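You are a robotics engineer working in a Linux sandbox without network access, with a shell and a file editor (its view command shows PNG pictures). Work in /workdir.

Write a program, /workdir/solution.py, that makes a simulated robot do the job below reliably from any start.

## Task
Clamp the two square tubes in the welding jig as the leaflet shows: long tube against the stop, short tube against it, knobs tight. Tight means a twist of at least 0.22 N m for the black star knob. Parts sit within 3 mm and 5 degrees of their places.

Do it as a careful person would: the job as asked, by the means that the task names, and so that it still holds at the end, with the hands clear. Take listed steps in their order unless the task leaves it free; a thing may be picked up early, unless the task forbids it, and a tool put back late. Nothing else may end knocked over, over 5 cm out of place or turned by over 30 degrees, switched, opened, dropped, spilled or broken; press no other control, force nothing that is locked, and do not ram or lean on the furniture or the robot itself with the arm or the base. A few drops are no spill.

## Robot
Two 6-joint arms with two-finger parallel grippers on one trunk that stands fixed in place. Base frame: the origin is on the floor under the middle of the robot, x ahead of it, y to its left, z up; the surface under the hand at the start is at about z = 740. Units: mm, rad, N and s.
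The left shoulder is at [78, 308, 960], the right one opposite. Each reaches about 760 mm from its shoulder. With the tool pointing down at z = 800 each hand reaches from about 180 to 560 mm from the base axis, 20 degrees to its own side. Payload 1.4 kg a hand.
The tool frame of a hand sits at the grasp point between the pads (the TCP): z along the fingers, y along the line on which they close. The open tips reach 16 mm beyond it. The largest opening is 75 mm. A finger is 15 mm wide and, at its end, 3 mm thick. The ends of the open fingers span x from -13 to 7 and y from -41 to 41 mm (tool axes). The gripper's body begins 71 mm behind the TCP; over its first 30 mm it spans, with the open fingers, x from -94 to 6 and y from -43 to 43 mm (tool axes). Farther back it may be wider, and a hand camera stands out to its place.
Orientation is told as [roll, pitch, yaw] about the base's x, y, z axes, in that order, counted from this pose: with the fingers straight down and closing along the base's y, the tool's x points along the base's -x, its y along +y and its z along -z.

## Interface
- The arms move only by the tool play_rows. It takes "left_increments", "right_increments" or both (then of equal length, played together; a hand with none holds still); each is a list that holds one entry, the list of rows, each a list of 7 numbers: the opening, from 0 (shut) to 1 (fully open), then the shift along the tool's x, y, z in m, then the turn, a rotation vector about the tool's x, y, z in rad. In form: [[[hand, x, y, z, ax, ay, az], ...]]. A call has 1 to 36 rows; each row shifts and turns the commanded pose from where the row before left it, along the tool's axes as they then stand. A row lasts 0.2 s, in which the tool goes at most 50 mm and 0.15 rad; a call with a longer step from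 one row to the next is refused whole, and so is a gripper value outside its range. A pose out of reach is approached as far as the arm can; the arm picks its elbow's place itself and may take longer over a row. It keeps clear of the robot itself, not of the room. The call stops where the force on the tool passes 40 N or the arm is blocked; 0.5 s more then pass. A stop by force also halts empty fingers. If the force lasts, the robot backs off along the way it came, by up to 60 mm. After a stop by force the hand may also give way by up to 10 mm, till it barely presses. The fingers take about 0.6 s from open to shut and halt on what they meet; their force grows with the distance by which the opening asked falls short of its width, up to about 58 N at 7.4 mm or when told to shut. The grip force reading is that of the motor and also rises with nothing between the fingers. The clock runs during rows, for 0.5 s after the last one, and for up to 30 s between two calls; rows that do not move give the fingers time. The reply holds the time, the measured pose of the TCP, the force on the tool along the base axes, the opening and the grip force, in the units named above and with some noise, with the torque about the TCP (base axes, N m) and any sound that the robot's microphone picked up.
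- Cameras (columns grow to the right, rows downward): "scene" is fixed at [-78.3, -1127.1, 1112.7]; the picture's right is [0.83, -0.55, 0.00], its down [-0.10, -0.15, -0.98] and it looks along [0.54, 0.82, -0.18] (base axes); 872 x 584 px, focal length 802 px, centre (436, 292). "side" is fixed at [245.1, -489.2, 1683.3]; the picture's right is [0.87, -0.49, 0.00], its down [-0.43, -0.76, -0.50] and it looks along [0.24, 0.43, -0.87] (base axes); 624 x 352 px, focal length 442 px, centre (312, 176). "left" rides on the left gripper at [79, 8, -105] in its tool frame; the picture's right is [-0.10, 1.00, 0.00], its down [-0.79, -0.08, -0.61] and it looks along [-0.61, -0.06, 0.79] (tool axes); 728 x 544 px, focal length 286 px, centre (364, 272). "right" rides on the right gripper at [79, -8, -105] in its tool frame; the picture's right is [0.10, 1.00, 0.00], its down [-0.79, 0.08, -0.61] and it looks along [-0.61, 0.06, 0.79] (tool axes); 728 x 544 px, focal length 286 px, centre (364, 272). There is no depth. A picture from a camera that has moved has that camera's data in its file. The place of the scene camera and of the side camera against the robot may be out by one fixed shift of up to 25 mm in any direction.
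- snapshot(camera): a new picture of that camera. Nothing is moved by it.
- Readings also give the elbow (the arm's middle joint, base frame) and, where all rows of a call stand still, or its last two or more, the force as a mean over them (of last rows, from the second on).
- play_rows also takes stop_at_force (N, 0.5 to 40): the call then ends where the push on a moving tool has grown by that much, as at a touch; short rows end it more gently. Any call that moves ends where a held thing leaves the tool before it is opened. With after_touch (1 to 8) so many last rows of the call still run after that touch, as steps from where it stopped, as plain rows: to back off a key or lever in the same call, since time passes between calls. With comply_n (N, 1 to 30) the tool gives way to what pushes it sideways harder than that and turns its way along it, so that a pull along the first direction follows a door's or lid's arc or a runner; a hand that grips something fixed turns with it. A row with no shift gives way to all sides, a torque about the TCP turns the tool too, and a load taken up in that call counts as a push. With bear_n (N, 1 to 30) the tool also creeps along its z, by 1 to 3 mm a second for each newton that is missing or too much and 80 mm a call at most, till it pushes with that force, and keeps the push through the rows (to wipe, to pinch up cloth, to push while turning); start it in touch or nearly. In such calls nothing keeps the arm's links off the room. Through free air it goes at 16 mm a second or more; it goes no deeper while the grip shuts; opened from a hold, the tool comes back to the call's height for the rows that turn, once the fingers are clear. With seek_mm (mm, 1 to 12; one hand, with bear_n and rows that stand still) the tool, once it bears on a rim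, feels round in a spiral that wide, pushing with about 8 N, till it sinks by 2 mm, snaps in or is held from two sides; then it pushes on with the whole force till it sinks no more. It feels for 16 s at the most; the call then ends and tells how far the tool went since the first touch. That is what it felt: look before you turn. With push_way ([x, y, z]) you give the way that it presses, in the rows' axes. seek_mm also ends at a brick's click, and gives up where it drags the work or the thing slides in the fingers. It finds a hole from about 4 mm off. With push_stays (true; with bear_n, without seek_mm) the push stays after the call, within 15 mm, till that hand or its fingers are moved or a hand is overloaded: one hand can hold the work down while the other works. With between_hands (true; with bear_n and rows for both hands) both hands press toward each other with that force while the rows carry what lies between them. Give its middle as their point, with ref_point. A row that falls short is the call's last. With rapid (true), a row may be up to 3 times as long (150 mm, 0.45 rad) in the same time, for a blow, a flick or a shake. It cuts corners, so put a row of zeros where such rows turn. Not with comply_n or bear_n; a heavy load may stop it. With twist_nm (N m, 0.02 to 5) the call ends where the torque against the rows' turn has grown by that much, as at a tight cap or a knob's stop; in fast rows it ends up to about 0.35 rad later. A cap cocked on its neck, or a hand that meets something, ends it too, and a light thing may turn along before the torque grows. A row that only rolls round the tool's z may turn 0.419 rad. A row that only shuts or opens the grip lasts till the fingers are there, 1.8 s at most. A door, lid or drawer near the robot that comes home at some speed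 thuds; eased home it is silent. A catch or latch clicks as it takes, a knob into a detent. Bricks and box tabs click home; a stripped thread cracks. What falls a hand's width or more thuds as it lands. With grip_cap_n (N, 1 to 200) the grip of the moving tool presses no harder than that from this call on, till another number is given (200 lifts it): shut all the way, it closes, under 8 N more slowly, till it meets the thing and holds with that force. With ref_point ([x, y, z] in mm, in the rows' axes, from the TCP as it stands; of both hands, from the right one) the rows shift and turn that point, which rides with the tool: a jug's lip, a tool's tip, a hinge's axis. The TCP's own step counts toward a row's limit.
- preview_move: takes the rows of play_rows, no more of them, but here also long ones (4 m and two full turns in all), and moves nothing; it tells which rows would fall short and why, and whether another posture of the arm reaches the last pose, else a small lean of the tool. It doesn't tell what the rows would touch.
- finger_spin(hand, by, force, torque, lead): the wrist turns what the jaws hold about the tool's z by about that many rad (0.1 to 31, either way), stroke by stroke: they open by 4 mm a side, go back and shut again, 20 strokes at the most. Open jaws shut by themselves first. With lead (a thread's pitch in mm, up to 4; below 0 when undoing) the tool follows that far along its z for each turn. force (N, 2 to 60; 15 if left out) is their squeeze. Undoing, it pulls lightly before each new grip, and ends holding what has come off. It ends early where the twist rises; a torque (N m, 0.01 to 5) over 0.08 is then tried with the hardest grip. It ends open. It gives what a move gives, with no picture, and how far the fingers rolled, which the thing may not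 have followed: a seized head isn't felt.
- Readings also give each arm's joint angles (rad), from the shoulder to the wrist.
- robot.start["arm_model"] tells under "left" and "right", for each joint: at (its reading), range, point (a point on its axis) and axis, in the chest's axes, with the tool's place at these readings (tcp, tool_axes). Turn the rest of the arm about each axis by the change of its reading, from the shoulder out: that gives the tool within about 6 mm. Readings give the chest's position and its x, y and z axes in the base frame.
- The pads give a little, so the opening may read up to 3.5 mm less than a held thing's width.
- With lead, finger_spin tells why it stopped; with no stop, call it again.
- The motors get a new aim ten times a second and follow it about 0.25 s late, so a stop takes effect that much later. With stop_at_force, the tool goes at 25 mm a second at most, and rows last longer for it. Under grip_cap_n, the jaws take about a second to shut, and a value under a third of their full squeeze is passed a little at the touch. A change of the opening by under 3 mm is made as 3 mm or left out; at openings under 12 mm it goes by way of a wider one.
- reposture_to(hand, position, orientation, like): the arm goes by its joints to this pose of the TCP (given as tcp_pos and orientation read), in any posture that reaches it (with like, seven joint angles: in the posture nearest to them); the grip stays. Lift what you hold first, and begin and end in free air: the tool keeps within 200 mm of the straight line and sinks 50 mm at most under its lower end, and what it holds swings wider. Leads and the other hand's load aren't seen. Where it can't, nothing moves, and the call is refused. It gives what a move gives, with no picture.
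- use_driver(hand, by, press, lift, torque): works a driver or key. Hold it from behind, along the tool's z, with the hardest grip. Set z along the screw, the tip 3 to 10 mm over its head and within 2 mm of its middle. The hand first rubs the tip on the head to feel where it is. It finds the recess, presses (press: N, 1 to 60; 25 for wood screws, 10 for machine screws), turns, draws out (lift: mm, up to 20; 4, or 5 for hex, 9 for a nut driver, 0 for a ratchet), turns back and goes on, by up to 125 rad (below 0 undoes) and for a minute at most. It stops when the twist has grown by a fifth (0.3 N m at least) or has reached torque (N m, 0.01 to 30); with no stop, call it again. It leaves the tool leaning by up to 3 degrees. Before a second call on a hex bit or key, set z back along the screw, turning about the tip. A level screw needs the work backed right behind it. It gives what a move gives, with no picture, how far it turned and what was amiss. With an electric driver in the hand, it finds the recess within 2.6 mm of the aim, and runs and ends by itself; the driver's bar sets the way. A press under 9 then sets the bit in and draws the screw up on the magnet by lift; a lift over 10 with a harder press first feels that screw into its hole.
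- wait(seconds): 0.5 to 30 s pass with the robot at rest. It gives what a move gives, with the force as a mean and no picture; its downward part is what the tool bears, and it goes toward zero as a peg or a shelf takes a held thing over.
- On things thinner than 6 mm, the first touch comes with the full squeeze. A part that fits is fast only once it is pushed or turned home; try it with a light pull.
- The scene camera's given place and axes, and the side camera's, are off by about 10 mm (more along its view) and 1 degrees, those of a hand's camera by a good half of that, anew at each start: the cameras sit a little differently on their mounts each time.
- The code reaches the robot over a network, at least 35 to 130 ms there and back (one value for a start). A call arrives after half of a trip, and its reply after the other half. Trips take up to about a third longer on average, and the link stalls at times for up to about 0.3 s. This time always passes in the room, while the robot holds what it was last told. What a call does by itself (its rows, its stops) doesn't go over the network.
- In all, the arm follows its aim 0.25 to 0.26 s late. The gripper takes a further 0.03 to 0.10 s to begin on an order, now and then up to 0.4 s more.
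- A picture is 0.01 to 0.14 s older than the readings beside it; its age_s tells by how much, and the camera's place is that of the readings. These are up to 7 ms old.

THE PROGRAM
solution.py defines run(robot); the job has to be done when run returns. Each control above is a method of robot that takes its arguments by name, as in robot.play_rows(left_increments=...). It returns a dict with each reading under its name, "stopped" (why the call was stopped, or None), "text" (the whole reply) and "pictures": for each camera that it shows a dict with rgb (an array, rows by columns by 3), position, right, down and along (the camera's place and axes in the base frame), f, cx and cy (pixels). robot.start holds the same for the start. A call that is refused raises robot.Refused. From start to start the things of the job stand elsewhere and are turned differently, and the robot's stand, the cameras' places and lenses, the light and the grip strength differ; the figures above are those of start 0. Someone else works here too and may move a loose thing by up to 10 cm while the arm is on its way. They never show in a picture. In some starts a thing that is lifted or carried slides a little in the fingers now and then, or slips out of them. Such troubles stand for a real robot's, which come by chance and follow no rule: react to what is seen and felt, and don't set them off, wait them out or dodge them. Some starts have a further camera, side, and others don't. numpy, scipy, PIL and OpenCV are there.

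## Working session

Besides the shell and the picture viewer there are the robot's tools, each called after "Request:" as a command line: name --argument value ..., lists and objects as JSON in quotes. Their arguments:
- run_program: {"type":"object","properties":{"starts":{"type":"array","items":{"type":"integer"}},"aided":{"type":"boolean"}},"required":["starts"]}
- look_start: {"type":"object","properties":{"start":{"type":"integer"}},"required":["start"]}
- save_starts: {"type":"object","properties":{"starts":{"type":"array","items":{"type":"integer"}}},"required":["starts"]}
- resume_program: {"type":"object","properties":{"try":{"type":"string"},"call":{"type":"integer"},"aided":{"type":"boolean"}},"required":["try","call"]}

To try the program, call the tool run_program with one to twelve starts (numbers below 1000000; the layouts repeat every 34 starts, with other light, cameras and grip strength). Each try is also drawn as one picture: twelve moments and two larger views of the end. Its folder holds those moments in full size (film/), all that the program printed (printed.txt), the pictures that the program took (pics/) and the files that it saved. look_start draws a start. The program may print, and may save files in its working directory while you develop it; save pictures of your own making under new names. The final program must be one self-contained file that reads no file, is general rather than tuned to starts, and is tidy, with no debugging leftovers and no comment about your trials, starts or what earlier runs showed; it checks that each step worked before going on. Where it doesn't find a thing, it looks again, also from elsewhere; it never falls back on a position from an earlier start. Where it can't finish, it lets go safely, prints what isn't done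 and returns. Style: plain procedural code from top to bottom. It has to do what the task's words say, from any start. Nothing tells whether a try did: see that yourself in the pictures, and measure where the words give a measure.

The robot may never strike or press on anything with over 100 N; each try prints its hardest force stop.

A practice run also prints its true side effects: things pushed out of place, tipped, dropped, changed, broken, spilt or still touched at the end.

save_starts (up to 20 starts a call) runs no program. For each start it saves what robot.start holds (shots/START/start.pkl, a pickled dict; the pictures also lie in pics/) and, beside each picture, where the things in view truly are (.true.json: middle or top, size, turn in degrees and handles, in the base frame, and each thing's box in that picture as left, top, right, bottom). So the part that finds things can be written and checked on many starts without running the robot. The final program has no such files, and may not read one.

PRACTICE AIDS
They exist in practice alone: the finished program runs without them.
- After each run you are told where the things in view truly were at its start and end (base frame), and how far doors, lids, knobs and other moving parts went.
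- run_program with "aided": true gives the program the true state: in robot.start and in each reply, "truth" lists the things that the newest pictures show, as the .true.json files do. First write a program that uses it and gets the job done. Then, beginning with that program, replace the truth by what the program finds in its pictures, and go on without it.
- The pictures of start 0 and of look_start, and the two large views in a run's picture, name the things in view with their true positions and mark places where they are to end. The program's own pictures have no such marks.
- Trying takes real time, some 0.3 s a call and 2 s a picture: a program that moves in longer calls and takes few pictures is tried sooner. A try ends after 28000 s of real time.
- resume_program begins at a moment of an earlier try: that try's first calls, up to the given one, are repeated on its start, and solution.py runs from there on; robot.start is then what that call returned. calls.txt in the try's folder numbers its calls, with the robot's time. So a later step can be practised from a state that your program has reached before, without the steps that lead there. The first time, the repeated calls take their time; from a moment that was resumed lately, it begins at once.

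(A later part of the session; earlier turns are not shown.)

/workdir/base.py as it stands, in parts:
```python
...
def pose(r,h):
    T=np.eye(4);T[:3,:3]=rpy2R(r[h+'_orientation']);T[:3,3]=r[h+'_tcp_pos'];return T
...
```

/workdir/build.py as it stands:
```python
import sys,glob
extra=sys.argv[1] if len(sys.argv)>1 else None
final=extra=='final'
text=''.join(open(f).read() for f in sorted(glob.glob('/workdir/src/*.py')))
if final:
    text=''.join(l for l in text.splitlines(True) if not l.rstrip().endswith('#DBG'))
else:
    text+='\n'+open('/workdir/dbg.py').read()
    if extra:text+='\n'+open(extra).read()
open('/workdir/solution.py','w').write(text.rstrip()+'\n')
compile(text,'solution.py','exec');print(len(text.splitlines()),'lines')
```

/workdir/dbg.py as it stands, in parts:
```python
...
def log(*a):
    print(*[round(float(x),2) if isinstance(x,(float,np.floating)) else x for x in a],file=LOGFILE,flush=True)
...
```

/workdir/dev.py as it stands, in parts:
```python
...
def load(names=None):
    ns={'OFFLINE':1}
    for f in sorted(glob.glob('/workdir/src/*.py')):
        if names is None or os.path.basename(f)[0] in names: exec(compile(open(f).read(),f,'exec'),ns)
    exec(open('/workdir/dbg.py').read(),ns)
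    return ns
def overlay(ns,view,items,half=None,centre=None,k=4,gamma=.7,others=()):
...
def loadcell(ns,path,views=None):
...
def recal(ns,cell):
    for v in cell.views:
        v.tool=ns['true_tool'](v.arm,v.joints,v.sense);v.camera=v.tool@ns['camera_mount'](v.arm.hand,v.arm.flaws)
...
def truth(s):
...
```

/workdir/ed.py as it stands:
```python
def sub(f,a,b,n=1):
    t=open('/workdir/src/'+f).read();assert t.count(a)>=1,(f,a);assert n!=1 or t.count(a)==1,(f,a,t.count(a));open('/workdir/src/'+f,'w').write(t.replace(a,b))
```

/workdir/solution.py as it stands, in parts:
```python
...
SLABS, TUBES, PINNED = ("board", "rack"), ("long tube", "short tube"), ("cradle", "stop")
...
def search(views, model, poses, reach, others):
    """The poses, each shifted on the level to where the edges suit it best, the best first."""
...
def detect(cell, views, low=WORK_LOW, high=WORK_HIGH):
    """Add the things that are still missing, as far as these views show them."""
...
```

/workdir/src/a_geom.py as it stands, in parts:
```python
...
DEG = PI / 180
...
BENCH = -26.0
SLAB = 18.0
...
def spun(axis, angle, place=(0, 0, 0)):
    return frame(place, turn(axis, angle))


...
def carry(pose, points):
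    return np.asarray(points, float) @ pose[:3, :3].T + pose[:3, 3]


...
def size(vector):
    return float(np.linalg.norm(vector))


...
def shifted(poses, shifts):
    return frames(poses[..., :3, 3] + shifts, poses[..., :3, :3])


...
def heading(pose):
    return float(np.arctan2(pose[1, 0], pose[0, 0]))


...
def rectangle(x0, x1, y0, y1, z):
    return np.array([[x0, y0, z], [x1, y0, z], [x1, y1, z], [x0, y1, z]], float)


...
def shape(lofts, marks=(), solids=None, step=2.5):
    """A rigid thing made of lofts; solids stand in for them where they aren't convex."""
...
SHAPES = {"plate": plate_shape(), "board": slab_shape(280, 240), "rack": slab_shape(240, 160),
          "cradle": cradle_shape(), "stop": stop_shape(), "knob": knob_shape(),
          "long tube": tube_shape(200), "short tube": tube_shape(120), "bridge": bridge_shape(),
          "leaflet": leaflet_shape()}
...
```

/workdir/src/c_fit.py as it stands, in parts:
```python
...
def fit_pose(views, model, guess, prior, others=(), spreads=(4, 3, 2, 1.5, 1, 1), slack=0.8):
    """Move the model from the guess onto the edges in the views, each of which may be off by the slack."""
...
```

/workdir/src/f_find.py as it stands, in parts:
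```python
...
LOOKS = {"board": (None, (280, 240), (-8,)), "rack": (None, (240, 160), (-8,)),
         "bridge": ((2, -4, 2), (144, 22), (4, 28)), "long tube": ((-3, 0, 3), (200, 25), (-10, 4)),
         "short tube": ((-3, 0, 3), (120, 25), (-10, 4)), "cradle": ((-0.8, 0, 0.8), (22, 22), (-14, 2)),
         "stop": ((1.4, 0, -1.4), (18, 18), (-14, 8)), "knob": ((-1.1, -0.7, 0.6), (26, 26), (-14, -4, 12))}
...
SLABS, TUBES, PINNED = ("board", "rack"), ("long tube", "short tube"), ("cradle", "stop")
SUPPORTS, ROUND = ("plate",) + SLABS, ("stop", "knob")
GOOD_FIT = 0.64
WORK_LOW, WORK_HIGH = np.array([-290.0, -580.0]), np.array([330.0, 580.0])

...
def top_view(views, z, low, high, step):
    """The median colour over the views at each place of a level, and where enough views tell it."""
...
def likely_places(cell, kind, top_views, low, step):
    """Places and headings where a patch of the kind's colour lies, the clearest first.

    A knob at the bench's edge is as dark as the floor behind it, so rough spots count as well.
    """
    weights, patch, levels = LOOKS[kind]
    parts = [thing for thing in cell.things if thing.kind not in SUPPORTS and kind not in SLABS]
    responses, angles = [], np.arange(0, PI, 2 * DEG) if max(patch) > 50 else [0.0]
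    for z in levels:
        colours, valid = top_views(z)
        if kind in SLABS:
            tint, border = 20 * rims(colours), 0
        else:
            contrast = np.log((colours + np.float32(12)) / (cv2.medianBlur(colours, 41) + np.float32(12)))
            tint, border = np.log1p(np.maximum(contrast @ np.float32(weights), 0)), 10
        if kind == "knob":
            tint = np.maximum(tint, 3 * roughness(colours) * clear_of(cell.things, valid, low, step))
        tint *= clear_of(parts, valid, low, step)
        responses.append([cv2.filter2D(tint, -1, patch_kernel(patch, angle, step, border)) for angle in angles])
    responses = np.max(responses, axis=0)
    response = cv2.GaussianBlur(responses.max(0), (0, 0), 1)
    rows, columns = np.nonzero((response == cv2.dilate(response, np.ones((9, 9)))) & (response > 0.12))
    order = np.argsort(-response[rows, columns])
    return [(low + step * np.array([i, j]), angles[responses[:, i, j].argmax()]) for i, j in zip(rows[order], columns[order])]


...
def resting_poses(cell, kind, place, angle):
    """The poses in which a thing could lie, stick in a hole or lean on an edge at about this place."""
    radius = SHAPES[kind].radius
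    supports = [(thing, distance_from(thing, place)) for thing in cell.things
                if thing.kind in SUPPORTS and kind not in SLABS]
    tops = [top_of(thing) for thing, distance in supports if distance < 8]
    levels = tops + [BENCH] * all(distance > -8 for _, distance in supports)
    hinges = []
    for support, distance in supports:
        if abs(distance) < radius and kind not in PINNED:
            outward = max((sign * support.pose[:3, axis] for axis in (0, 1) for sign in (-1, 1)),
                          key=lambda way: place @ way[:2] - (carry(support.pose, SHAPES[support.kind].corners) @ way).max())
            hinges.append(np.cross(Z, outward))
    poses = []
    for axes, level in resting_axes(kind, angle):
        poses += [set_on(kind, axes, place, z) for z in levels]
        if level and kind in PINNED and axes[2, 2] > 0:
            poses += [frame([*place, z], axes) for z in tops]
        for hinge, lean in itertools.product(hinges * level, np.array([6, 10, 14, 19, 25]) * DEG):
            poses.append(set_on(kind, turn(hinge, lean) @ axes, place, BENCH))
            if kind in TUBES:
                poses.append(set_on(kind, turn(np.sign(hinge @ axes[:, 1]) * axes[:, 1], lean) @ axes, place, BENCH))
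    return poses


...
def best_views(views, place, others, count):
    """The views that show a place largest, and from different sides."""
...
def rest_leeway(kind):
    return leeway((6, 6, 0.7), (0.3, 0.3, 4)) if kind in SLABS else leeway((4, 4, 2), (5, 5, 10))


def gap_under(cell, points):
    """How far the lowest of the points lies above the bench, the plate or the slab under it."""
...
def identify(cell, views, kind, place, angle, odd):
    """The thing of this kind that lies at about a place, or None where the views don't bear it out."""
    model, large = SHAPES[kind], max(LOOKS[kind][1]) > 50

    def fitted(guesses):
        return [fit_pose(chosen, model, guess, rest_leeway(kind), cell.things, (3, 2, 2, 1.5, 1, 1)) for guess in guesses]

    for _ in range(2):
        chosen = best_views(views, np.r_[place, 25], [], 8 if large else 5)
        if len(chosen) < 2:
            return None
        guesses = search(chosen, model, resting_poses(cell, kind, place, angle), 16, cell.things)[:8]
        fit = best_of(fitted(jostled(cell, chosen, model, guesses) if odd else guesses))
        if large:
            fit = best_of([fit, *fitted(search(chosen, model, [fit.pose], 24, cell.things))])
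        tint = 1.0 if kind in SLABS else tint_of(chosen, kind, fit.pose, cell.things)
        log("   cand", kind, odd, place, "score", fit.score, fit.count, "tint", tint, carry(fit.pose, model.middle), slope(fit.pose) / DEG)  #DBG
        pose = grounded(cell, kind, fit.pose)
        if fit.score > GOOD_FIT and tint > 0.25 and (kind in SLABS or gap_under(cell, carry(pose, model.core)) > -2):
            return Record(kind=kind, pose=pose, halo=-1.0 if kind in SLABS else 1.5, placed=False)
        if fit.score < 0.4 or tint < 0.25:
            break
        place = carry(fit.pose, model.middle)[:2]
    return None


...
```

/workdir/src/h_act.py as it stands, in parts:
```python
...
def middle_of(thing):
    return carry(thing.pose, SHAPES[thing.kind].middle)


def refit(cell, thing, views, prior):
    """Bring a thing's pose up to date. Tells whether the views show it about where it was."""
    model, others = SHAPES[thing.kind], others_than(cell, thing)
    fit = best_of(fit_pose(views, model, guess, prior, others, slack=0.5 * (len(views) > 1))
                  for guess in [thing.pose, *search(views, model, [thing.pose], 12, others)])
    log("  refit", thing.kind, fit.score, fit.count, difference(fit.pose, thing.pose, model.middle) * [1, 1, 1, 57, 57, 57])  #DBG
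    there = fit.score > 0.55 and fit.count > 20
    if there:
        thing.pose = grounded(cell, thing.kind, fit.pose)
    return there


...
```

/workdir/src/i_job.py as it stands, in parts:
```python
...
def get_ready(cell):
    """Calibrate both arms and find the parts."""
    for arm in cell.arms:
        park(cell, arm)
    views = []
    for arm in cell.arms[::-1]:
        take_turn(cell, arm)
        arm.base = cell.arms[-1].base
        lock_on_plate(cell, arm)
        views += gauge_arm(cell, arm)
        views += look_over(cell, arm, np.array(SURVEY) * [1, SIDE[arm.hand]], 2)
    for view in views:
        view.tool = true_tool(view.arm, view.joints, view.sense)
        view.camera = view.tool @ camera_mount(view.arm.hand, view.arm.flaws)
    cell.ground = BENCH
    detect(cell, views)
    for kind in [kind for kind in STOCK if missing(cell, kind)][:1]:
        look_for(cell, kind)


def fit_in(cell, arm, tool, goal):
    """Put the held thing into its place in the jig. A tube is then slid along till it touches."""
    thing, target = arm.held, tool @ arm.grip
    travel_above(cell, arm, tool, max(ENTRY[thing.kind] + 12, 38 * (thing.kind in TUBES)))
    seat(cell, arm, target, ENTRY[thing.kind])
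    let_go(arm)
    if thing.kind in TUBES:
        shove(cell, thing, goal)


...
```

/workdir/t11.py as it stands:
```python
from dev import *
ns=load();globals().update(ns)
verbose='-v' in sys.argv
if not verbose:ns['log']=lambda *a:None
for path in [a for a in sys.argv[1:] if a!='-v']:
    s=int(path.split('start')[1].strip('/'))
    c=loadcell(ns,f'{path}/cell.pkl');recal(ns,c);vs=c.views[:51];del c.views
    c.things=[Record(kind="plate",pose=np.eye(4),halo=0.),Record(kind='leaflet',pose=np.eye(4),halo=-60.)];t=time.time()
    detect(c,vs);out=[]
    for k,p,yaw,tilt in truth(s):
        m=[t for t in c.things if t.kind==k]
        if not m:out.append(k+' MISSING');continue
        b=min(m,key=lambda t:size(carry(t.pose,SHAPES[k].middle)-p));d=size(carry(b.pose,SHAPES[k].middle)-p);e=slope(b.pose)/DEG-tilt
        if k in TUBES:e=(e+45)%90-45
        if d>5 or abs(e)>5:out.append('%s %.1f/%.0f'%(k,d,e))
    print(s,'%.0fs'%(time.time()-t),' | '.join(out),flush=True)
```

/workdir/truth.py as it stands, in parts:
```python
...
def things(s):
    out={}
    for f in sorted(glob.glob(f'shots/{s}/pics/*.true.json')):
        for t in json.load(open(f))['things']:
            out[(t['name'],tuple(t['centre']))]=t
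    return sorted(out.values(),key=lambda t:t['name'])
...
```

View /workdir/o.png

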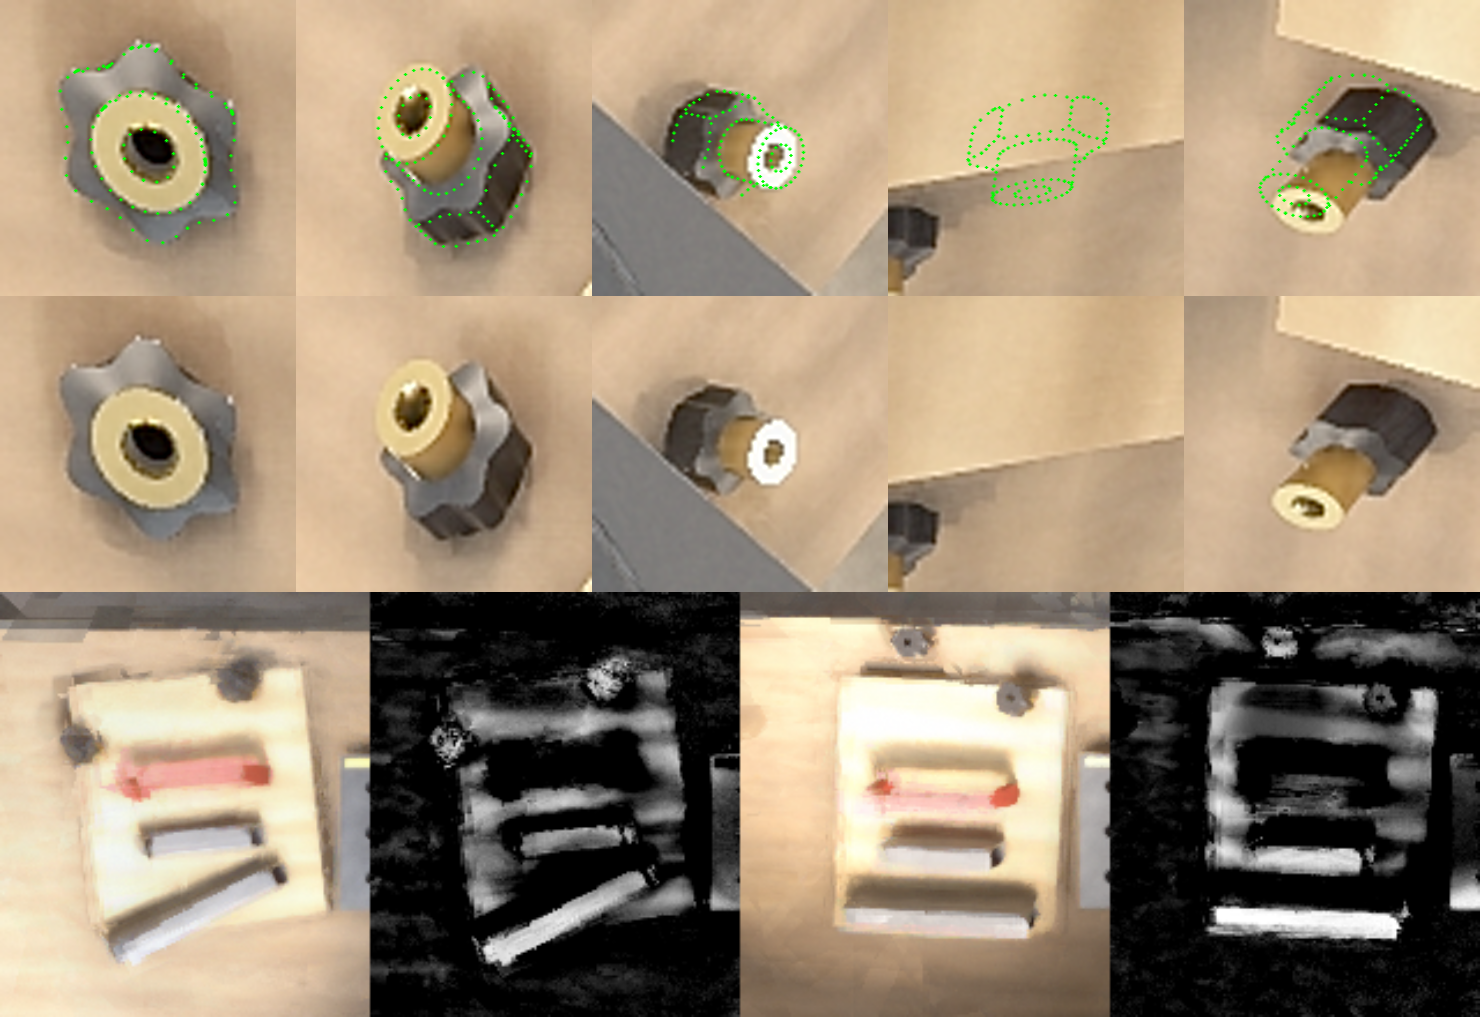

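```bash
cd /workdir && python3 - <<'E'
from ed import sub
sub('f_find.py','''        if kind == "knob":
            tint = np''','''        if kind in TUBES:
            tint *= colours[..., 0] < 240
        if kind == "knob":
            tint = np''')
E
cat > t35.py <<'E'
from dev import *
ns=load();globals().update(ns)
c=loadcell(ns,'runs/025_start12/cell.pkl');recal(ns,c);vs=c.views[:51];c.things=c.things[:2]
ch=best_views(vs,np.array([-22,-280,25]),[],8);m=SHAPES['board']
for dx in range(-16,17,4):
    f=fit_pose(ch,m,spun(Z,-2*DEG,(-23+dx,-280,BENCH)),rest_leeway('board'),c.things,(3,2,2,1.5,1,1));print(dx,f.score,f.count,f.pose[:3,3],heading(f.pose)/DEG)
T=identify(c,vs,'board',np.array([-22.5,-280]),0,False)
cv2.imwrite('o.png',np.vstack([np.hstack([overlay(ns,v,[(m,T.pose)],k=2,gamma=1)[::2,::2] for v in ch[i:i+2]]) for i in (0,2)]))
E
python3 t35.py; python3 t11.py runs/025_start8
```

```text
-16 0.7083562812838873 700 [ -38.37 -279.25  -26.35] -2.1217274359367493
-12 0.7588942194679283 703 [ -34.85 -279.41  -26.37] -2.1735901202066352
-8 0.7176496223139349 709 [ -32.09 -279.5   -26.44] -2.1121608631753146
-4 0.7558740852102658 705 [ -25.5  -279.7   -26.38] -2.1505973781537033
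0 0.7716106948398246 710 [ -24.66 -279.77  -26.45] -2.115370336054364
4 0.6371426350862871 710 [ -15.21 -280.1   -26.39] -2.1290264922989874
8 0.6505619361128762 707 [ -10.71 -280.28  -26.39] -2.1275072726293867
12 0.6938207512552722 705 [  -8.26 -280.45  -26.4 ] -2.155608675393956
16 0.6965399647214487 709 [  -7.05 -280.47  -26.46] -2.1521464095289518
   cand board False [ -22.5 -280. ] score 0.76 702 tint 1.0 [ -35.86 -279.42  -17.41] 0.06
8 24s 
```

```bash
cd /workdir && cat > t35.py <<'E'
from dev import *
ns=load();globals().update(ns)
def slab2(depth,width):
    low, high = (rectangle(-depth / 2, depth / 2, -width / 2, width / 2, z) for z in (0, SLAB))
    return shape([(low,high)],step=8)
for path in sys.argv[1:]:
    s=int(path.split('start')[1].strip('/'))
    c=loadcell(ns,path+'/cell.pkl');recal(ns,c);vs=c.views[:51];del c.views
    st=sorted(glob.glob(path+'/state*.pkl'),key=lambda f:int(f.split('state')[-1][:-4]))
    things=loadcell(ns,st[0]).things;b=[t for t in things if t.kind=='board'][0];p=[p for k,p,*_ in truth(s) if k=='board'][0]
    ch=best_views(vs,p*[1,1,0]+25*Z,[],8);out='%d was %.1f'%(s,size((b.pose[:3,3]-p)[:2]))
    for m in (SHAPES['board'],slab2(280,240)):
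        for oth in (things[:2],[t for t in things if t is not b]):
            fs=[fit_pose(ch,m,shifted(b.pose,(p-b.pose[:3,3])*[1,1,0]+dx*X),rest_leeway('board'),oth,(3,2,2,1.5,1,1)) for dx in range(-18,19,6)]
            g=[f.score for f in fs if size((f.pose[:3,3]-p)[:2])<4];w=[f.score for f in fs if size((f.pose[:3,3]-p)[:2])>6]
            out+=' | %.2f vs %.2f'%(max(g+[0]),max(w+[0]))
    print(out,flush=True)
E
(python3 t35.py runs/025_start{7,14,12,16,17,6} > a.txt &  python3 t35.py runs/025_start{8,9,11,13,15} runs/020_start{0,3} > b.txt; wait); cat a.txt b.txt
```

```text
7 was 1.0 | 0.73 vs 0.61 | 0.93 vs 0.82 | 0.72 vs 0.60 | 0.87 vs 0.76
14 was 2.4 | 0.78 vs 0.62 | 0.89 vs 0.78 | 0.74 vs 0.60 | 0.79 vs 0.69
12 was 0.8 | 0.77 vs 0.77 | 0.97 vs 0.84 | 0.79 vs 0.74 | 0.93 vs 0.80
16 was 1.4 | 0.90 vs 0.65 | 0.96 vs 0.70 | 0.88 vs 0.64 | 0.93 vs 0.69
17 was 1.2 | 0.89 vs 0.56 | 0.95 vs 0.60 | 0.85 vs 0.55 | 0.90 vs 0.57
6 was 1.7 | 0.88 vs 0.60 | 0.96 vs 0.64 | 0.86 vs 0.61 | 0.92 vs 0.65
8 was 0.3 | 0.79 vs 0.60 | 0.93 vs 0.69 | 0.77 vs 0.59 | 0.88 vs 0.67
9 was 0.1 | 0.88 vs 0.53 | 0.97 vs 0.56 | 0.86 vs 0.52 | 0.94 vs 0.54
11 was 0.7 | 0.76 vs 0.61 | 0.93 vs 0.75 | 0.77 vs 0.62 | 0.90 vs 0.74
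13 was 0.3 | 0.87 vs 0.56 | 0.95 vs 0.59 | 0.84 vs 0.54 | 0.92 vs 0.56
15 was 2.7 | 0.79 vs 0.57 | 0.80 vs 0.76 | 0.78 vs 0.66 | 0.77 vs 0.71
0 was 2.4 | 0.89 vs 0.57 | 0.95 vs 0.59 | 0.81 vs 0.52 | 0.85 vs 0.53
3 was 0.5 | 0.83 vs 0.59 | 0.92 vs 0.72 | 0.82 vs 0.58 | 0.89 vs 0.70
```

```bash
cd /workdir && python3 - <<'E'
from ed import sub
sub('i_job.py','''    detect(cell, views)
''','''    detect(cell, views)
    for slab in [thing for thing in cell.things if thing.kind in SLABS]:
        refit(cell, slab, best_views(views, middle_of(slab), [], 8), rest_leeway(slab.kind))
''')
sub('h_act.py','search(views, model, [thing.pose], 12, others)','search(views, model, [thing.pose], 14, others)')
sub('i_job.py','''    """Put the held thing into its place in the jig. A tube is then slid along till it touches."""''','''    """Put the held thing into its place in the jig. A tube is then pushed along till it touches."""''')
s=open('t11.py').read().replace("detect(c,vs);out=[]","detect(c,vs);out=[]\n    for slab in [t for t in c.things if t.kind in SLABS]:refit(c,slab,best_views(vs,middle_of(slab),[],8),rest_leeway(slab.kind))");open('t11.py','w').write(s)
E
(python3 t11.py runs/025_start{7,14,12,16,17,6} runs/020_start{24,28,1} > a.txt &  python3 t11.py runs/025_start{9,11,13,15} runs/020_start{0,3,4,5} > b.txt; wait); cat a.txt b.txt; python3 build.py; python3 -c "import ast;ast.parse(open('solution.py').read())"
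```

```text
7 18s 
14 21s 
12 19s 
16 22s 
17 19s 
6 46s long tube MISSING
24 19s 
28 19s 
1 19s 
9 20s 
11 22s 
13 20s 
15 23s 
0 20s 
3 20s 
4 30s 
5 20s 
1962 lines
```

```bash
cd /workdir; python3 t11.py -v runs/025_start6 | grep tube | cut -c1-130; grep "cand long" runs/025_start6/log.txt; cat > t34.py <<'E'
from dev import *
ns=load();globals().update(ns);ns['log']=lambda *a:None
ims=[]
for s in sys.argv[1:]:
    c=loadcell(ns,f'runs/{s}/cell.pkl');recal(ns,c);vs=c.views[:51]
    print([(k,p.round().tolist(),y,t) for k,p,y,t in truth(int(s.split('start')[1])) if 'tube' in k])
    col,valid=top_view(vs,4,np.array([-260,-500]),np.array([240,-100]),2.5)
    contrast = np.log((col + np.float32(12)) / (cv2.medianBlur(col, 41) + np.float32(12)))
    tint=np.log1p(np.maximum(contrast@np.float32(LOOKS['short tube'][0]),0))
    ims+=[(255*(col[...,::-1]/255.)**.7).astype(np.uint8),np.dstack([np.clip(tint*300,0,255).astype(np.uint8)]*2+[np.uint8(col[...,0]>=240)*255])]
cv2.imwrite('o.png',cv2.resize(np.hstack(ims),None,fx=2.2,fy=2.2))
E
python3 t34.py 025_start6 025_start8
```

```text
   cand long tube False [   7.5 -285. ] score 0.59 1147 tint 1.16 [   5.41 -321.55    3.32] 0.42
   cand long tube False [   5.41 -321.55] score 0.59 1175 tint 1.18 [   4.84 -326.54    2.5 ] 1.69
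   cand long tube False [ 12.5 127.5] score 0.6 843 tint 0.19 [ 17.35 123.28 -12.69] 4.26
   cand long tube False [   0. -125.] score 0.62 750 tint -0.14 [ -15.86 -122.56  -12.07] 0.58
   cand long tube False [67.5 35. ] score 0.56 1124 tint 0.0 [ 71.36  35.01 -11.29] 5.9
   cand long tube False [ 65. -30.] score 0.55 1009 tint 0.0 [ 72.05 -34.51 -11.84] 1.87
   cand long tube False [ 137.5 -317.5] score 0.5 1451 tint 0.69 [ 146.56 -298.83  -11.66] 2.66
   cand long tube False [ 146.56 -298.83] score 0.4 1400 tint 0.76 [ 147.43 -297.64  -12.51] 2.19
   cand long tube False [210.  -47.5] score 0.45 1643 tint 0.03 [243.74 -35.   -16.95] 3.7
   cand long tube False [  82.5 -277.5] score 0.39 1618 tint 0.63 [ 112.2  -304.65    8.71] 12.99
   cand short tube False [   7.5 -307.5] score 0.87 727 tint 1.49 [   6.16 -306.23    2.5 ] 1.0
   cand long tube True [ 12.5 127.5] score 0.53 636 tint 0.21 [ 14.99 122.87 -12.67] 1.59
   cand long tube True [   0. -125.] score 0.7 644 tint -0.12 [ -15.66 -122.49  -12.45] 0.62
6 46s long tube MISSING
   cand long tube [ 142.5 -307.5] score 0.88 1619 tint 0.9 [ 140.95 -308.85   -3.14] 7.71
[('long tube', [141.0, -309.0, -1.0], -26.0, 8), ('short tube', [7.0, -305.0, 4.0], -94.0, 0)]
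[('long tube', [87.0, -289.0, 4.0], -65.0, 0), ('short tube', [9.0, -282.0, 4.0], -84.0, 0)]
```

View /workdir/o.png

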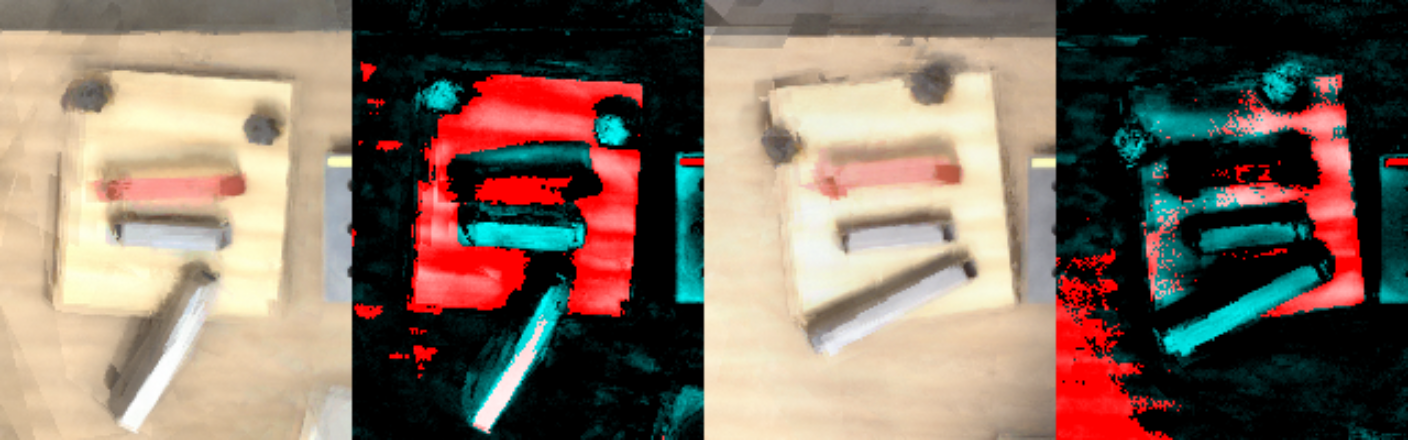

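```bash
cd /workdir && python3 - <<'E'
from ed import sub
sub('f_find.py','''            tint *= colours[..., 0] < 240
''','''            glaring_wood = (colours[..., 0] > 240) & (colours[..., 2] < 228)
            tint *= ~glaring_wood
''')
sub('f_find.py','''        if fit.score > GOOD_FIT and tint > 0.25 and (kind in SLABS or gap_under(cell, carry(pose, model.core)) > -2):
''','''        plausible = kind in SLABS or tint > 0.25 and gap_under(cell, carry(pose, model.core)) > -2
        if plausible and fit.score > (0.7 if kind in TUBES else 0.64):
''')
sub('f_find.py','GOOD_FIT = 0.64\n','')
E
grep -n GOOD_FIT src/*; (python3 t11.py runs/025_start{6,8,7,14,12,16,17} runs/020_start{24,28} > a.txt &  python3 t11.py runs/025_start{9,11,13,15} runs/020_start{0,1,3,4,5} > b.txt; wait); cat a.txt b.txt; python3 build.py
```

```text
6 22s 
8 28s 
7 21s 
14 21s 
12 21s 
16 25s 
17 20s 
24 20s 
28 20s 
9 23s 
11 24s 
13 21s 
15 24s 
0 21s 
1 21s 
3 21s 
4 20s 
5 20s 
1963 lines
```

```bash
cd /workdir && python3 build.py && python3 -c "import ast;ast.parse(open('solution.py').read())"
```

```text
1963 lines
```

Request:
run_program --starts '[7,10,12,14,16,18,19,20,21,23]'

```text
start 7: the program ran to its end; ended at 1841 s after 1064 calls; force stops 0; side effects: none; picture: runs/026_start7/film.png
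truly, at the start (base frame, mm): fixture plate middle [490.0, -20.0, 781.0], turned -90.0 degrees; blue tube cradle middle [293.0, 314.0, 760.0], turned -25.0 degrees; blue tube cradle middle [533.0, 366.0, 760.0], turned 27.0 degrees; blue tube cradle middle [470.0, 280.0, 762.0], turned -90.0 degrees; blue tube cradle middle [470.0, 200.0, 762.0], turned -90.0 degrees; orange end stop middle [550.0, 240.0, 767.0], turned -90.0 degrees; long square tube middle [581.0, -307.0, 770.0], turned 92.0 degrees; short square tube middle [509.0, -320.0, 770.0], turned -91.0 degrees; red clamp bridge middle [444.0, -319.0, 778.0], turned -91.0 degrees; black star knob middle [282.0, -298.0, 757.0], turned -90.0 degrees; black star knob middle [268.0, -363.0, 754.0], turned 89.0 degrees; locator rack middle [470.0, 240.0, 749.0], turned -90.0 degrees; tube board middle [464.0, -319.0, 749.0], turned -91.0 degrees
truly, at the end (base frame, mm): fixture plate middle [490.0, -20.0, 781.0], turned -90.0 degrees; blue tube cradle middle [440.0, -20.0, 770.0], turned -179.0 degrees; blue tube cradle middle [540.0, 30.0, 770.0], turned -90.0 degrees; blue tube cradle middle [490.0, -20.0, 770.0], turned -180.0 degrees; blue tube cradle middle [540.0, -70.0, 770.0], turned -90.0 degrees; orange end stop middle [540.0, 80.0, 775.0], turned -105.0 degrees; long square tube middle [541.0, -31.0, 786.0], turned -90.0 degrees; short square tube middle [468.0, -20.0, 786.0], turned -179.0 degrees; red clamp bridge middle [464.0, -21.0, 786.0], turned -90.0 degrees; black star knob middle [465.0, -65.0, 821.0], turned 76.0 degrees; black star knob middle [465.0, 25.0, 821.0], turned -168.0 degrees; tube board middle [464.0, -319.0, 749.0], turned -91.0 degrees; locator rack middle [470.0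, 240.0, 749.0], turned -90.0 degrees
Trying again: the knob doesn't go into its place
Trying again: the knob doesn't go into its place

start 10: the program ran to its end; ended at 1209 s after 564 calls; force stops 0; side effects: none; picture: runs/026_start10/film.png
truly, at the start (base frame, mm): fixture plate middle [440.0, 80.0, 781.0], turned -90.0 degrees; blue tube cradle middle [279.0, 472.0, 760.0], turned 75.0 degrees; blue tube cradle middle [237.0, 392.0, 760.0], turned 107.0 degrees; blue tube cradle middle [420.0, 380.0, 762.0], turned -90.0 degrees; blue tube cradle middle [420.0, 300.0, 762.0], turned -90.0 degrees; orange end stop middle [590.0, 379.0, 751.0], turned -95.0 degrees; long square tube middle [568.0, -194.0, 766.0], turned 125.0 degrees; short square tube middle [450.0, -205.0, 770.0], turned -91.0 degrees; red clamp bridge middle [385.0, -203.0, 778.0], turned -91.0 degrees; black star knob middle [245.0, -149.0, 754.0], turned -129.0 degrees; black star knob middle [374.0, -313.0, 772.0], turned -162.0 degrees; tube board middle [405.0, -204.0, 749.0], turned -91.0 degrees; locator rack middle [420.0, 340.0, 749.0], turned -90.0 degrees
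truly, at the end (base frame, mm): fixture plate middle [440.0, 80.0, 781.0], turned -90.0 degrees; blue tube cradle middle [490.0, 130.0, 770.0], turned -90.0 degrees; blue tube cradle middle [390.0, 80.0, 770.0], turned -179.0 degrees; blue tube cradle middle [490.0, 30.0, 770.0], turned 90.0 degrees; blue tube cradle middle [440.0, 80.0, 770.0], turned -179.0 degrees; orange end stop middle [490.0, 181.0, 775.0], turned 128.0 degrees; long square tube middle [491.0, 69.0, 786.0], turned -90.0 degrees; short square tube middle [418.0, 80.0, 786.0], turned -180.0 degrees; red clamp bridge middle [415.0, 81.0, 786.0], turned -90.0 degrees; black star knob middle [415.0, 35.0, 821.0], turned 15.0 degrees; black star knob middle [415.0, 125.0, 821.0], turned 148.0 degrees; locator rack middle [420.0, 340.0, 749.0], turned -90.0 degrees; tube board middle [405.0, -204.0, 749.0], turned -91.0 degrees
Trying again: the cradle was not gripped as meant
Trying again: the long tube sits oddly in the fingers

start 12: the program ran to its end; ended at 1212 s after 572 calls; force stops 0; side effects: none; picture: runs/026_start12/film.png
truly, at the start (base frame, mm): fixture plate middle [540.0, 80.0, 781.0], turned -90.0 degrees; blue tube cradle middle [349.0, 421.0, 760.0], turned 106.0 degrees; blue tube cradle middle [606.0, 458.0, 760.0], turned 18.0 degrees; blue tube cradle middle [520.0, 380.0, 762.0], turned -90.0 degrees; blue tube cradle middle [520.0, 300.0, 762.0], turned -90.0 degrees; orange end stop middle [600.0, 340.0, 767.0], turned -90.0 degrees; long square tube middle [627.0, -204.0, 770.0], turned -92.0 degrees; short square tube middle [562.0, -201.0, 770.0], turned -92.0 degrees; red clamp bridge middle [497.0, -199.0, 778.0], turned -92.0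 degrees; black star knob middle [398.0, -119.0, 772.0], turned -109.0 degrees; black star knob middle [334.0, -241.0, 754.0], turned 90.0 degrees; locator rack middle [520.0, 340.0, 749.0], turned -90.0 degrees; tube board middle [517.0, -200.0, 749.0], turned -92.0 degrees
truly, at the end (base frame, mm): fixture plate middle [540.0, 80.0, 781.0], turned -90.0 degrees; blue tube cradle middle [540.0, 80.0, 770.0], turned 0.0 degrees; blue tube cradle middle [490.0, 80.0, 770.0], turned 0.0 degrees; blue tube cradle middle [590.0, 130.0, 770.0], turned -90.0 degrees; blue tube cradle middle [590.0, 30.0, 770.0], turned -90.0 degrees; orange end stop middle [590.0, 181.0, 775.0], turned -101.0 degrees; long square tube middle [591.0, 69.0, 786.0], turned -90.0 degrees; short square tube middle [518.0, 80.0, 786.0], turned 180.0 degrees; red clamp bridge middle [516.0, 81.0, 786.0], turned -90.0 degrees; black star knob middle [515.0, 125.0, 821.0], turned -92.0 degrees; black star knob middle [515.0, 35.0, 821.0], turned 130.0 degrees; locator rack middle [519.0, 340.0, 749.0], turned -90.0 degrees

start 14: the program ran to its end; ended at 1143 s after 534 calls; force stops 0; side effects: none; picture: runs/026_start14/film.png
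truly, at the start (base frame, mm): fixture plate middle [540.0, 80.0, 781.0], turned -90.0 degrees; blue tube cradle middle [586.0, 463.0, 760.0], turned 62.0 degrees; blue tube cradle middle [357.0, 447.0, 760.0], turned 10.0 degrees; blue tube cradle middle [520.0, 380.0, 762.0], turned -90.0 degrees; blue tube cradle middle [520.0, 300.0, 762.0], turned -90.0 degrees; orange end stop middle [600.0, 340.0, 767.0], turned -90.0 degrees; long square tube middle [586.0, -205.0, 770.0], turned -89.0 degrees; short square tube middle [526.0, -236.0, 770.0], turned -104.0 degrees; red clamp bridge middle [463.0, -250.0, 778.0], turned 82.0 degrees; black star knob middle [415.0, -116.0, 772.0], turned 35.0 degrees; black star knob middle [307.0, -285.0, 757.0], turned -93.0 degrees; locator rack middle [520.0, 340.0, 749.0], turned -90.0 degrees; tube board middle [476.0, -206.0, 749.0], turned -89.0 degrees
truly, at the end (base frame, mm): fixture plate middle [540.0, 80.0, 781.0], turned -90.0 degrees; blue tube cradle middle [590.0, 30.0, 770.0], turned 90.0 degrees; blue tube cradle middle [590.0, 130.0, 770.0], turned -90.0 degrees; blue tube cradle middle [540.0, 80.0, 770.0], turned -179.0 degrees; blue tube cradle middle [490.0, 80.0, 770.0], turned 1.0 degrees; orange end stop middle [590.0, 180.0, 775.0], turned -105.0 degrees; long square tube middle [591.0, 69.0, 786.0], turned -90.0 degrees; short square tube middle [518.0, 80.0, 786.0], turned -180.0 degrees; red clamp bridge middle [516.0, 81.0, 786.0], turned 90.0 degrees; black star knob middle [515.0, 125.0, 821.0], turned 28.0 degrees; black star knob middle [515.0, 35.0, 821.0], turned 48.0 degrees; locator rack middle [520.0, 340.0, 749.0], turned -90.0 degrees; tube board middle [476.0, -206.0, 749.0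], turned -89.0 degrees

start 16: the program ran to its end; ended at 1275 s after 619 calls; force stops 0; side effects: none; picture: runs/026_start16/film.png
truly, at the start (base frame, mm): fixture plate middle [440.0, 130.0, 781.0], turned -90.0 degrees; blue tube cradle middle [625.0, 442.0, 760.0], turned -114.0 degrees; blue tube cradle middle [253.0, 477.0, 760.0], turned -139.0 degrees; blue tube cradle middle [420.0, 430.0, 762.0], turned -90.0 degrees; blue tube cradle middle [420.0, 350.0, 762.0], turned -90.0 degrees; orange end stop middle [500.0, 390.0, 767.0], turned -90.0 degrees; long square tube middle [524.0, -177.0, 770.0], turned -92.0 degrees; short square tube middle [459.0, -175.0, 770.0], turned -92.0 degrees; red clamp bridge middle [410.0, -182.0, 778.0], turned 93.0 degrees; black star knob middle [233.0, -131.0, 754.0], turned -43.0 degrees; black star knob middle [297.0, -308.0, 755.0], turned 168.0 degrees; tube board middle [414.0, -174.0, 749.0], turned -92.0 degrees; locator rack middle [420.0, 390.0, 749.0], turned -90.0 degrees
truly, at the end (base frame, mm): fixture plate middle [440.0, 130.0, 781.0], turned -90.0 degrees; blue tube cradle middle [390.0, 130.0, 770.0], turned -180.0 degrees; blue tube cradle middle [440.0, 130.0, 770.0], turned 180.0 degrees; blue tube cradle middle [490.0, 180.0, 770.0], turned 90.0 degrees; blue tube cradle middle [490.0, 80.0, 770.0], turned 90.0 degrees; orange end stop middle [490.0, 230.0, 775.0], turned -117.0 degrees; long square tube middle [491.0, 119.0, 786.0], turned -90.0 degrees; short square tube middle [417.0, 130.0, 786.0], turned 180.0 degrees; red clamp bridge middle [416.0, 131.0, 786.0], turned 90.0 degrees; black star knob middle [415.0, 175.0, 821.0], turned -2.0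 degrees; black star knob middle [415.0, 85.0, 821.0], turned -31.0 degrees; locator rack middle [420.0, 390.0, 749.0], turned -90.0 degrees; tube board middle [414.0, -174.0, 749.0], turned -92.0 degrees
Trying again: the long tube has shifted in the fingers

start 18: the program ran to its end; ended at 1173 s after 555 calls; force stops 0; side effects: none; picture: runs/026_start18/film.png
truly, at the start (base frame, mm): fixture plate middle [490.0, -20.0, 781.0], turned -90.0 degrees; blue tube cradle middle [318.0, 346.0, 760.0], turned -180.0 degrees; blue tube cradle middle [481.0, 378.0, 760.0], turned 164.0 degrees; blue tube cradle middle [470.0, 280.0, 762.0], turned -90.0 degrees; blue tube cradle middle [470.0, 200.0, 762.0], turned -90.0 degrees; orange end stop middle [724.0, 238.0, 765.0], turned -24.0 degrees; long square tube middle [645.0, -330.0, 764.0], turned -52.0 degrees; short square tube middle [508.0, -325.0, 770.0], turned -90.0 degrees; red clamp bridge middle [434.0, -361.0, 778.0], turned 119.0 degrees; black star knob middle [391.0, -229.0, 772.0], turned -42.0 degrees; black star knob middle [331.0, -389.0, 772.0], turned 156.0 degrees; locator rack middle [470.0, 240.0, 749.0], turned -90.0 degrees; tube board middle [463.0, -324.0, 749.0], turned -90.0 degrees
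truly, at the end (base frame, mm): fixture plate middle [490.0, -20.0, 781.0], turned -90.0 degrees; blue tube cradle middle [440.0, -20.0, 770.0], turned 1.0 degrees; blue tube cradle middle [540.0, 30.0, 770.0], turned 90.0 degrees; blue tube cradle middle [490.0, -20.0, 770.0], turned -179.0 degrees; blue tube cradle middle [540.0, -70.0, 770.0], turned -90.0 degrees; orange end stop middle [540.0, 80.0, 775.0], turned -24.0 degrees; long square tube middle [541.0, -31.0, 786.0], turned 90.0 degrees; short square tube middle [467.0, -20.0, 786.0], turned 1.0 degrees; red clamp bridge middle [466.0, -20.0, 786.0], turned -90.0 degrees; black star knob middle [465.0, 25.0, 821.0], turned 29.0 degrees; black star knob middle [465.0, -65.0, 821.0], turned -108.0 degrees; tube board middle [463.0, -324.0, 749.0], turned -90.0 degrees; locator rack middle [469.0, 240.0, 749.0], turned -90.0 degrees
Trying again: the long tube slipped out of the fingers
Trying again: the long tube slipped out of the fingers

start 19: the program ran to its end; ended at 1187 s after 578 calls; force stops 0; side effects: none; picture: runs/026_start19/film.png
truly, at the start (base frame, mm): fixture plate middle [540.0, 130.0, 781.0], turned -90.0 degrees; blue tube cradle middle [534.0, 531.0, 760.0], turned -134.0 degrees; blue tube cradle middle [383.0, 524.0, 760.0], turned 119.0 degrees; blue tube cradle middle [520.0, 430.0, 762.0], turned -90.0 degrees; blue tube cradle middle [520.0, 350.0, 762.0], turned -90.0 degrees; orange end stop middle [600.0, 390.0, 767.0], turned -90.0 degrees; long square tube middle [620.0, -165.0, 770.0], turned -90.0 degrees; short square tube middle [555.0, -165.0, 770.0], turned -90.0 degrees; red clamp bridge middle [490.0, -165.0, 778.0], turned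 -90.0 degrees; black star knob middle [342.0, -88.0, 754.0], turned 100.0 degrees; black star knob middle [427.0, -275.0, 772.0], turned -61.0 degrees; locator rack middle [520.0, 390.0, 749.0], turned -90.0 degrees; tube board middle [510.0, -165.0, 749.0], turned -90.0 degrees
truly, at the end (base frame, mm): fixture plate middle [540.0, 130.0, 781.0], turned -90.0 degrees; blue tube cradle middle [490.0, 130.0, 770.0], turned -179.0 degrees; blue tube cradle middle [590.0, 180.0, 770.0], turned 90.0 degrees; blue tube cradle middle [540.0, 130.0, 770.0], turned 180.0 degrees; blue tube cradle middle [590.0, 80.0, 770.0], turned -90.0 degrees; orange end stop middle [591.0, 231.0, 775.0], turned -104.0 degrees; long square tube middle [591.0, 119.0, 786.0], turned 90.0 degrees; short square tube middle [518.0, 130.0, 786.0], turned -180.0 degrees; red clamp bridge middle [516.0, 131.0, 786.0], turned -90.0 degrees; black star knob middle [515.0, 175.0, 821.0], turned 89.0 degrees; black star knob middle [515.0, 85.0, 821.0], turned 23.0 degrees; locator rack middle [520.0, 390.0, 749.0], turned -90.0 degrees

start 20: the program ran to its end; ended at 1176 s after 555 calls; force stops 0; side effects: none; picture: runs/026_start20/film.png
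truly, at the start (base frame, mm): fixture plate middle [440.0, 130.0, 781.0], turned -90.0 degrees; blue tube cradle middle [253.0, 513.0, 760.0], turned -34.0 degrees; blue tube cradle middle [351.0, 540.0, 760.0], turned 32.0 degrees; blue tube cradle middle [420.0, 430.0, 762.0], turned -90.0 degrees; blue tube cradle middle [420.0, 350.0, 762.0], turned -90.0 degrees; orange end stop middle [500.0, 390.0, 767.0], turned -90.0 degrees; long square tube middle [582.0, -197.0, 765.0], turned -161.0 degrees; short square tube middle [445.0, -174.0, 770.0], turned -99.0 degrees; red clamp bridge middle [381.0, -163.0, 778.0], turned -99.0 degrees; black star knob middle [330.0, -78.0, 772.0], turned 138.0 degrees; black star knob middle [265.0, -247.0, 772.0], turned -72.0 degrees; locator rack middle [420.0, 390.0, 749.0], turned -90.0 degrees; tube board middle [401.0, -166.0, 749.0], turned -99.0 degrees
truly, at the end (base frame, mm): fixture plate middle [440.0, 130.0, 781.0], turned -90.0 degrees; blue tube cradle middle [390.0, 130.0, 770.0], turned -180.0 degrees; blue tube cradle middle [490.0, 180.0, 770.0], turned -90.0 degrees; blue tube cradle middle [490.0, 80.0, 770.0], turned 90.0 degrees; blue tube cradle middle [440.0, 130.0, 770.0], turned 180.0 degrees; orange end stop middle [491.0, 230.0, 775.0], turned -104.0 degrees; long square tube middle [491.0, 119.0, 786.0], turned -90.0 degrees; short square tube middle [418.0, 129.0, 786.0], turned -180.0 degrees; red clamp bridge middle [415.0, 130.0, 786.0], turned -90.0 degrees; black star knob middle [415.0, 175.0, 821.0], turned 151.0 degrees; black star knob middle [415.0, 85.0, 821.0], turned -4.0 degrees; locator rack middle [420.0, 390.0, 749.0], turned -90.0 degrees; tube board middle [401.0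, -166.0, 749.0], turned -99.0 degrees
Trying again: the cradle slipped out of the fingers

start 21: the program ran to its end; ended at 1347 s after 680 calls; force stops 0; side effects: none; picture: runs/026_start21/film.png
truly, at the start (base frame, mm): fixture plate middle [440.0, 180.0, 781.0], turned -90.0 degrees; blue tube cradle middle [571.0, 544.0, 760.0], turned -52.0 degrees; blue tube cradle middle [432.0, 604.0, 760.0], turned 161.0 degrees; blue tube cradle middle [420.0, 480.0, 762.0], turned -90.0 degrees; blue tube cradle middle [420.0, 400.0, 762.0], turned -90.0 degrees; orange end stop middle [500.0, 440.0, 767.0], turned -90.0 degrees; long square tube middle [594.0, -107.0, 764.0], turned -138.0 degrees; short square tube middle [455.0, -115.0, 770.0], turned -90.0 degrees; red clamp bridge middle [390.0, -115.0, 778.0], turned -90.0 degrees; black star knob middle [254.0, -84.0, 756.0], turned 149.0 degrees; black star knob middle [314.0, -220.0, 772.0], turned -31.0 degrees; locator rack middle [420.0, 440.0, 749.0], turned -90.0 degrees; tube board middle [410.0, -115.0, 749.0], turned -90.0 degrees
truly, at the end (base frame, mm): fixture plate middle [440.0, 180.0, 781.0], turned -90.0 degrees; blue tube cradle middle [390.0, 180.0, 770.0], turned 180.0 degrees; blue tube cradle middle [490.0, 131.0, 770.0], turned 90.0 degrees; blue tube cradle middle [440.0, 180.0, 770.0], turned 180.0 degrees; blue tube cradle middle [490.0, 230.0, 770.0], turned 90.0 degrees; orange end stop middle [490.0, 281.0, 775.0], turned -107.0 degrees; long square tube middle [491.0, 169.0, 786.0], turned -90.0 degrees; short square tube middle [418.0, 180.0, 786.0], turned 0.0 degrees; red clamp bridge middle [416.0, 181.0, 786.0], turned -90.0 degrees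; black star knob middle [415.0, 135.0, 821.0], turned -125.0 degrees; black star knob middle [415.0, 225.0, 821.0], turned 88.0 degrees; locator rack middle [420.0, 440.0, 749.0], turned -90.0 degrees
Trying again: the long tube doesn't go into its place
Trying again: the long tube is no longer where it was
Trying again: the short tube has shifted in the fingers

start 23: the program ran to its end; ended at 466 s after 278 calls; force stops 0; side effects: none; picture: runs/026_start23/film.png
truly, at the start (base frame, mm): fixture plate middle [490.0, 130.0, 781.0], turned -90.0 degrees; blue tube cradle middle [345.0, 520.0, 760.0], turned 72.0 degrees; blue tube cradle middle [713.0, 430.0, 760.0], turned -50.0 degrees; blue tube cradle middle [470.0, 430.0, 762.0], turned -90.0 degrees; blue tube cradle middle [470.0, 350.0, 762.0], turned -90.0 degrees; orange end stop middle [640.0, 410.0, 752.0], turned -93.0 degrees; long square tube middle [632.0, -109.0, 765.0], turned -158.0 degrees; short square tube middle [499.0, -166.0, 770.0], turned -90.0 degrees; red clamp bridge middle [434.0, -166.0, 778.0], turned -90.0 degrees; black star knob middle [343.0, -83.0, 772.0], turned 161.0 degrees; black star knob middle [353.0, -230.0, 772.0], turned -130.0 degrees; locator rack middle [470.0, 390.0, 749.0], turned -90.0 degrees; tube board middle [454.0, -166.0, 749.0], turned -90.0 degrees
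truly, at the end (base frame, mm): fixture plate middle [490.0, 130.0, 781.0], turned -90.0 degrees; blue tube cradle middle [540.0, 180.0, 770.0], turned -90.0 degrees; blue tube cradle middle [704.0, 389.0, 751.0], turned -85.0 degrees; blue tube cradle middle [540.0, 81.0, 770.0], turned 90.0 degrees; blue tube cradle middle [490.0, 130.0, 770.0], turned -180.0 degrees; orange end stop middle [637.0, 374.0, 752.0], turned 87.0 degrees; long square tube middle [632.0, -109.0, 765.0], turned -158.0 degrees; short square tube middle [499.0, -166.0, 770.0], turned -90.0 degrees; red clamp bridge middle [434.0, -166.0, 778.0], turned -90.0 degrees; black star knob middle [343.0, -83.0, 772.0], turned 161.0 degrees; black star knob middle [353.0, -230.0, 772.0], turned -130.0 degrees; locator rack middle [470.0, 390.0, 749.0], turned -90.0 degrees
Trying again: the cradle slipped out of the fingers
Trying again: the cradle lies where no grip takes it to its place
Trying again: the cradle lies where no grip takes it to its place
Trying again: the cradle lies where no grip takes it to its place
Trying again: the cradle lies where no grip takes it to its place
Trying again: the cradle lies where no grip takes it to its place
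Trying again: the cradle lies where no grip takes it to its place
Trying again: the cradle lies where no grip takes it to its place
Trying again: the cradle lies where no grip takes it to its place
Trying again: the cradle lies where no grip takes it to its place
Stopped: the cradle does not get into its place. Not done: cradle, stop, long tube, short tube, bridge, knob, knob.
```

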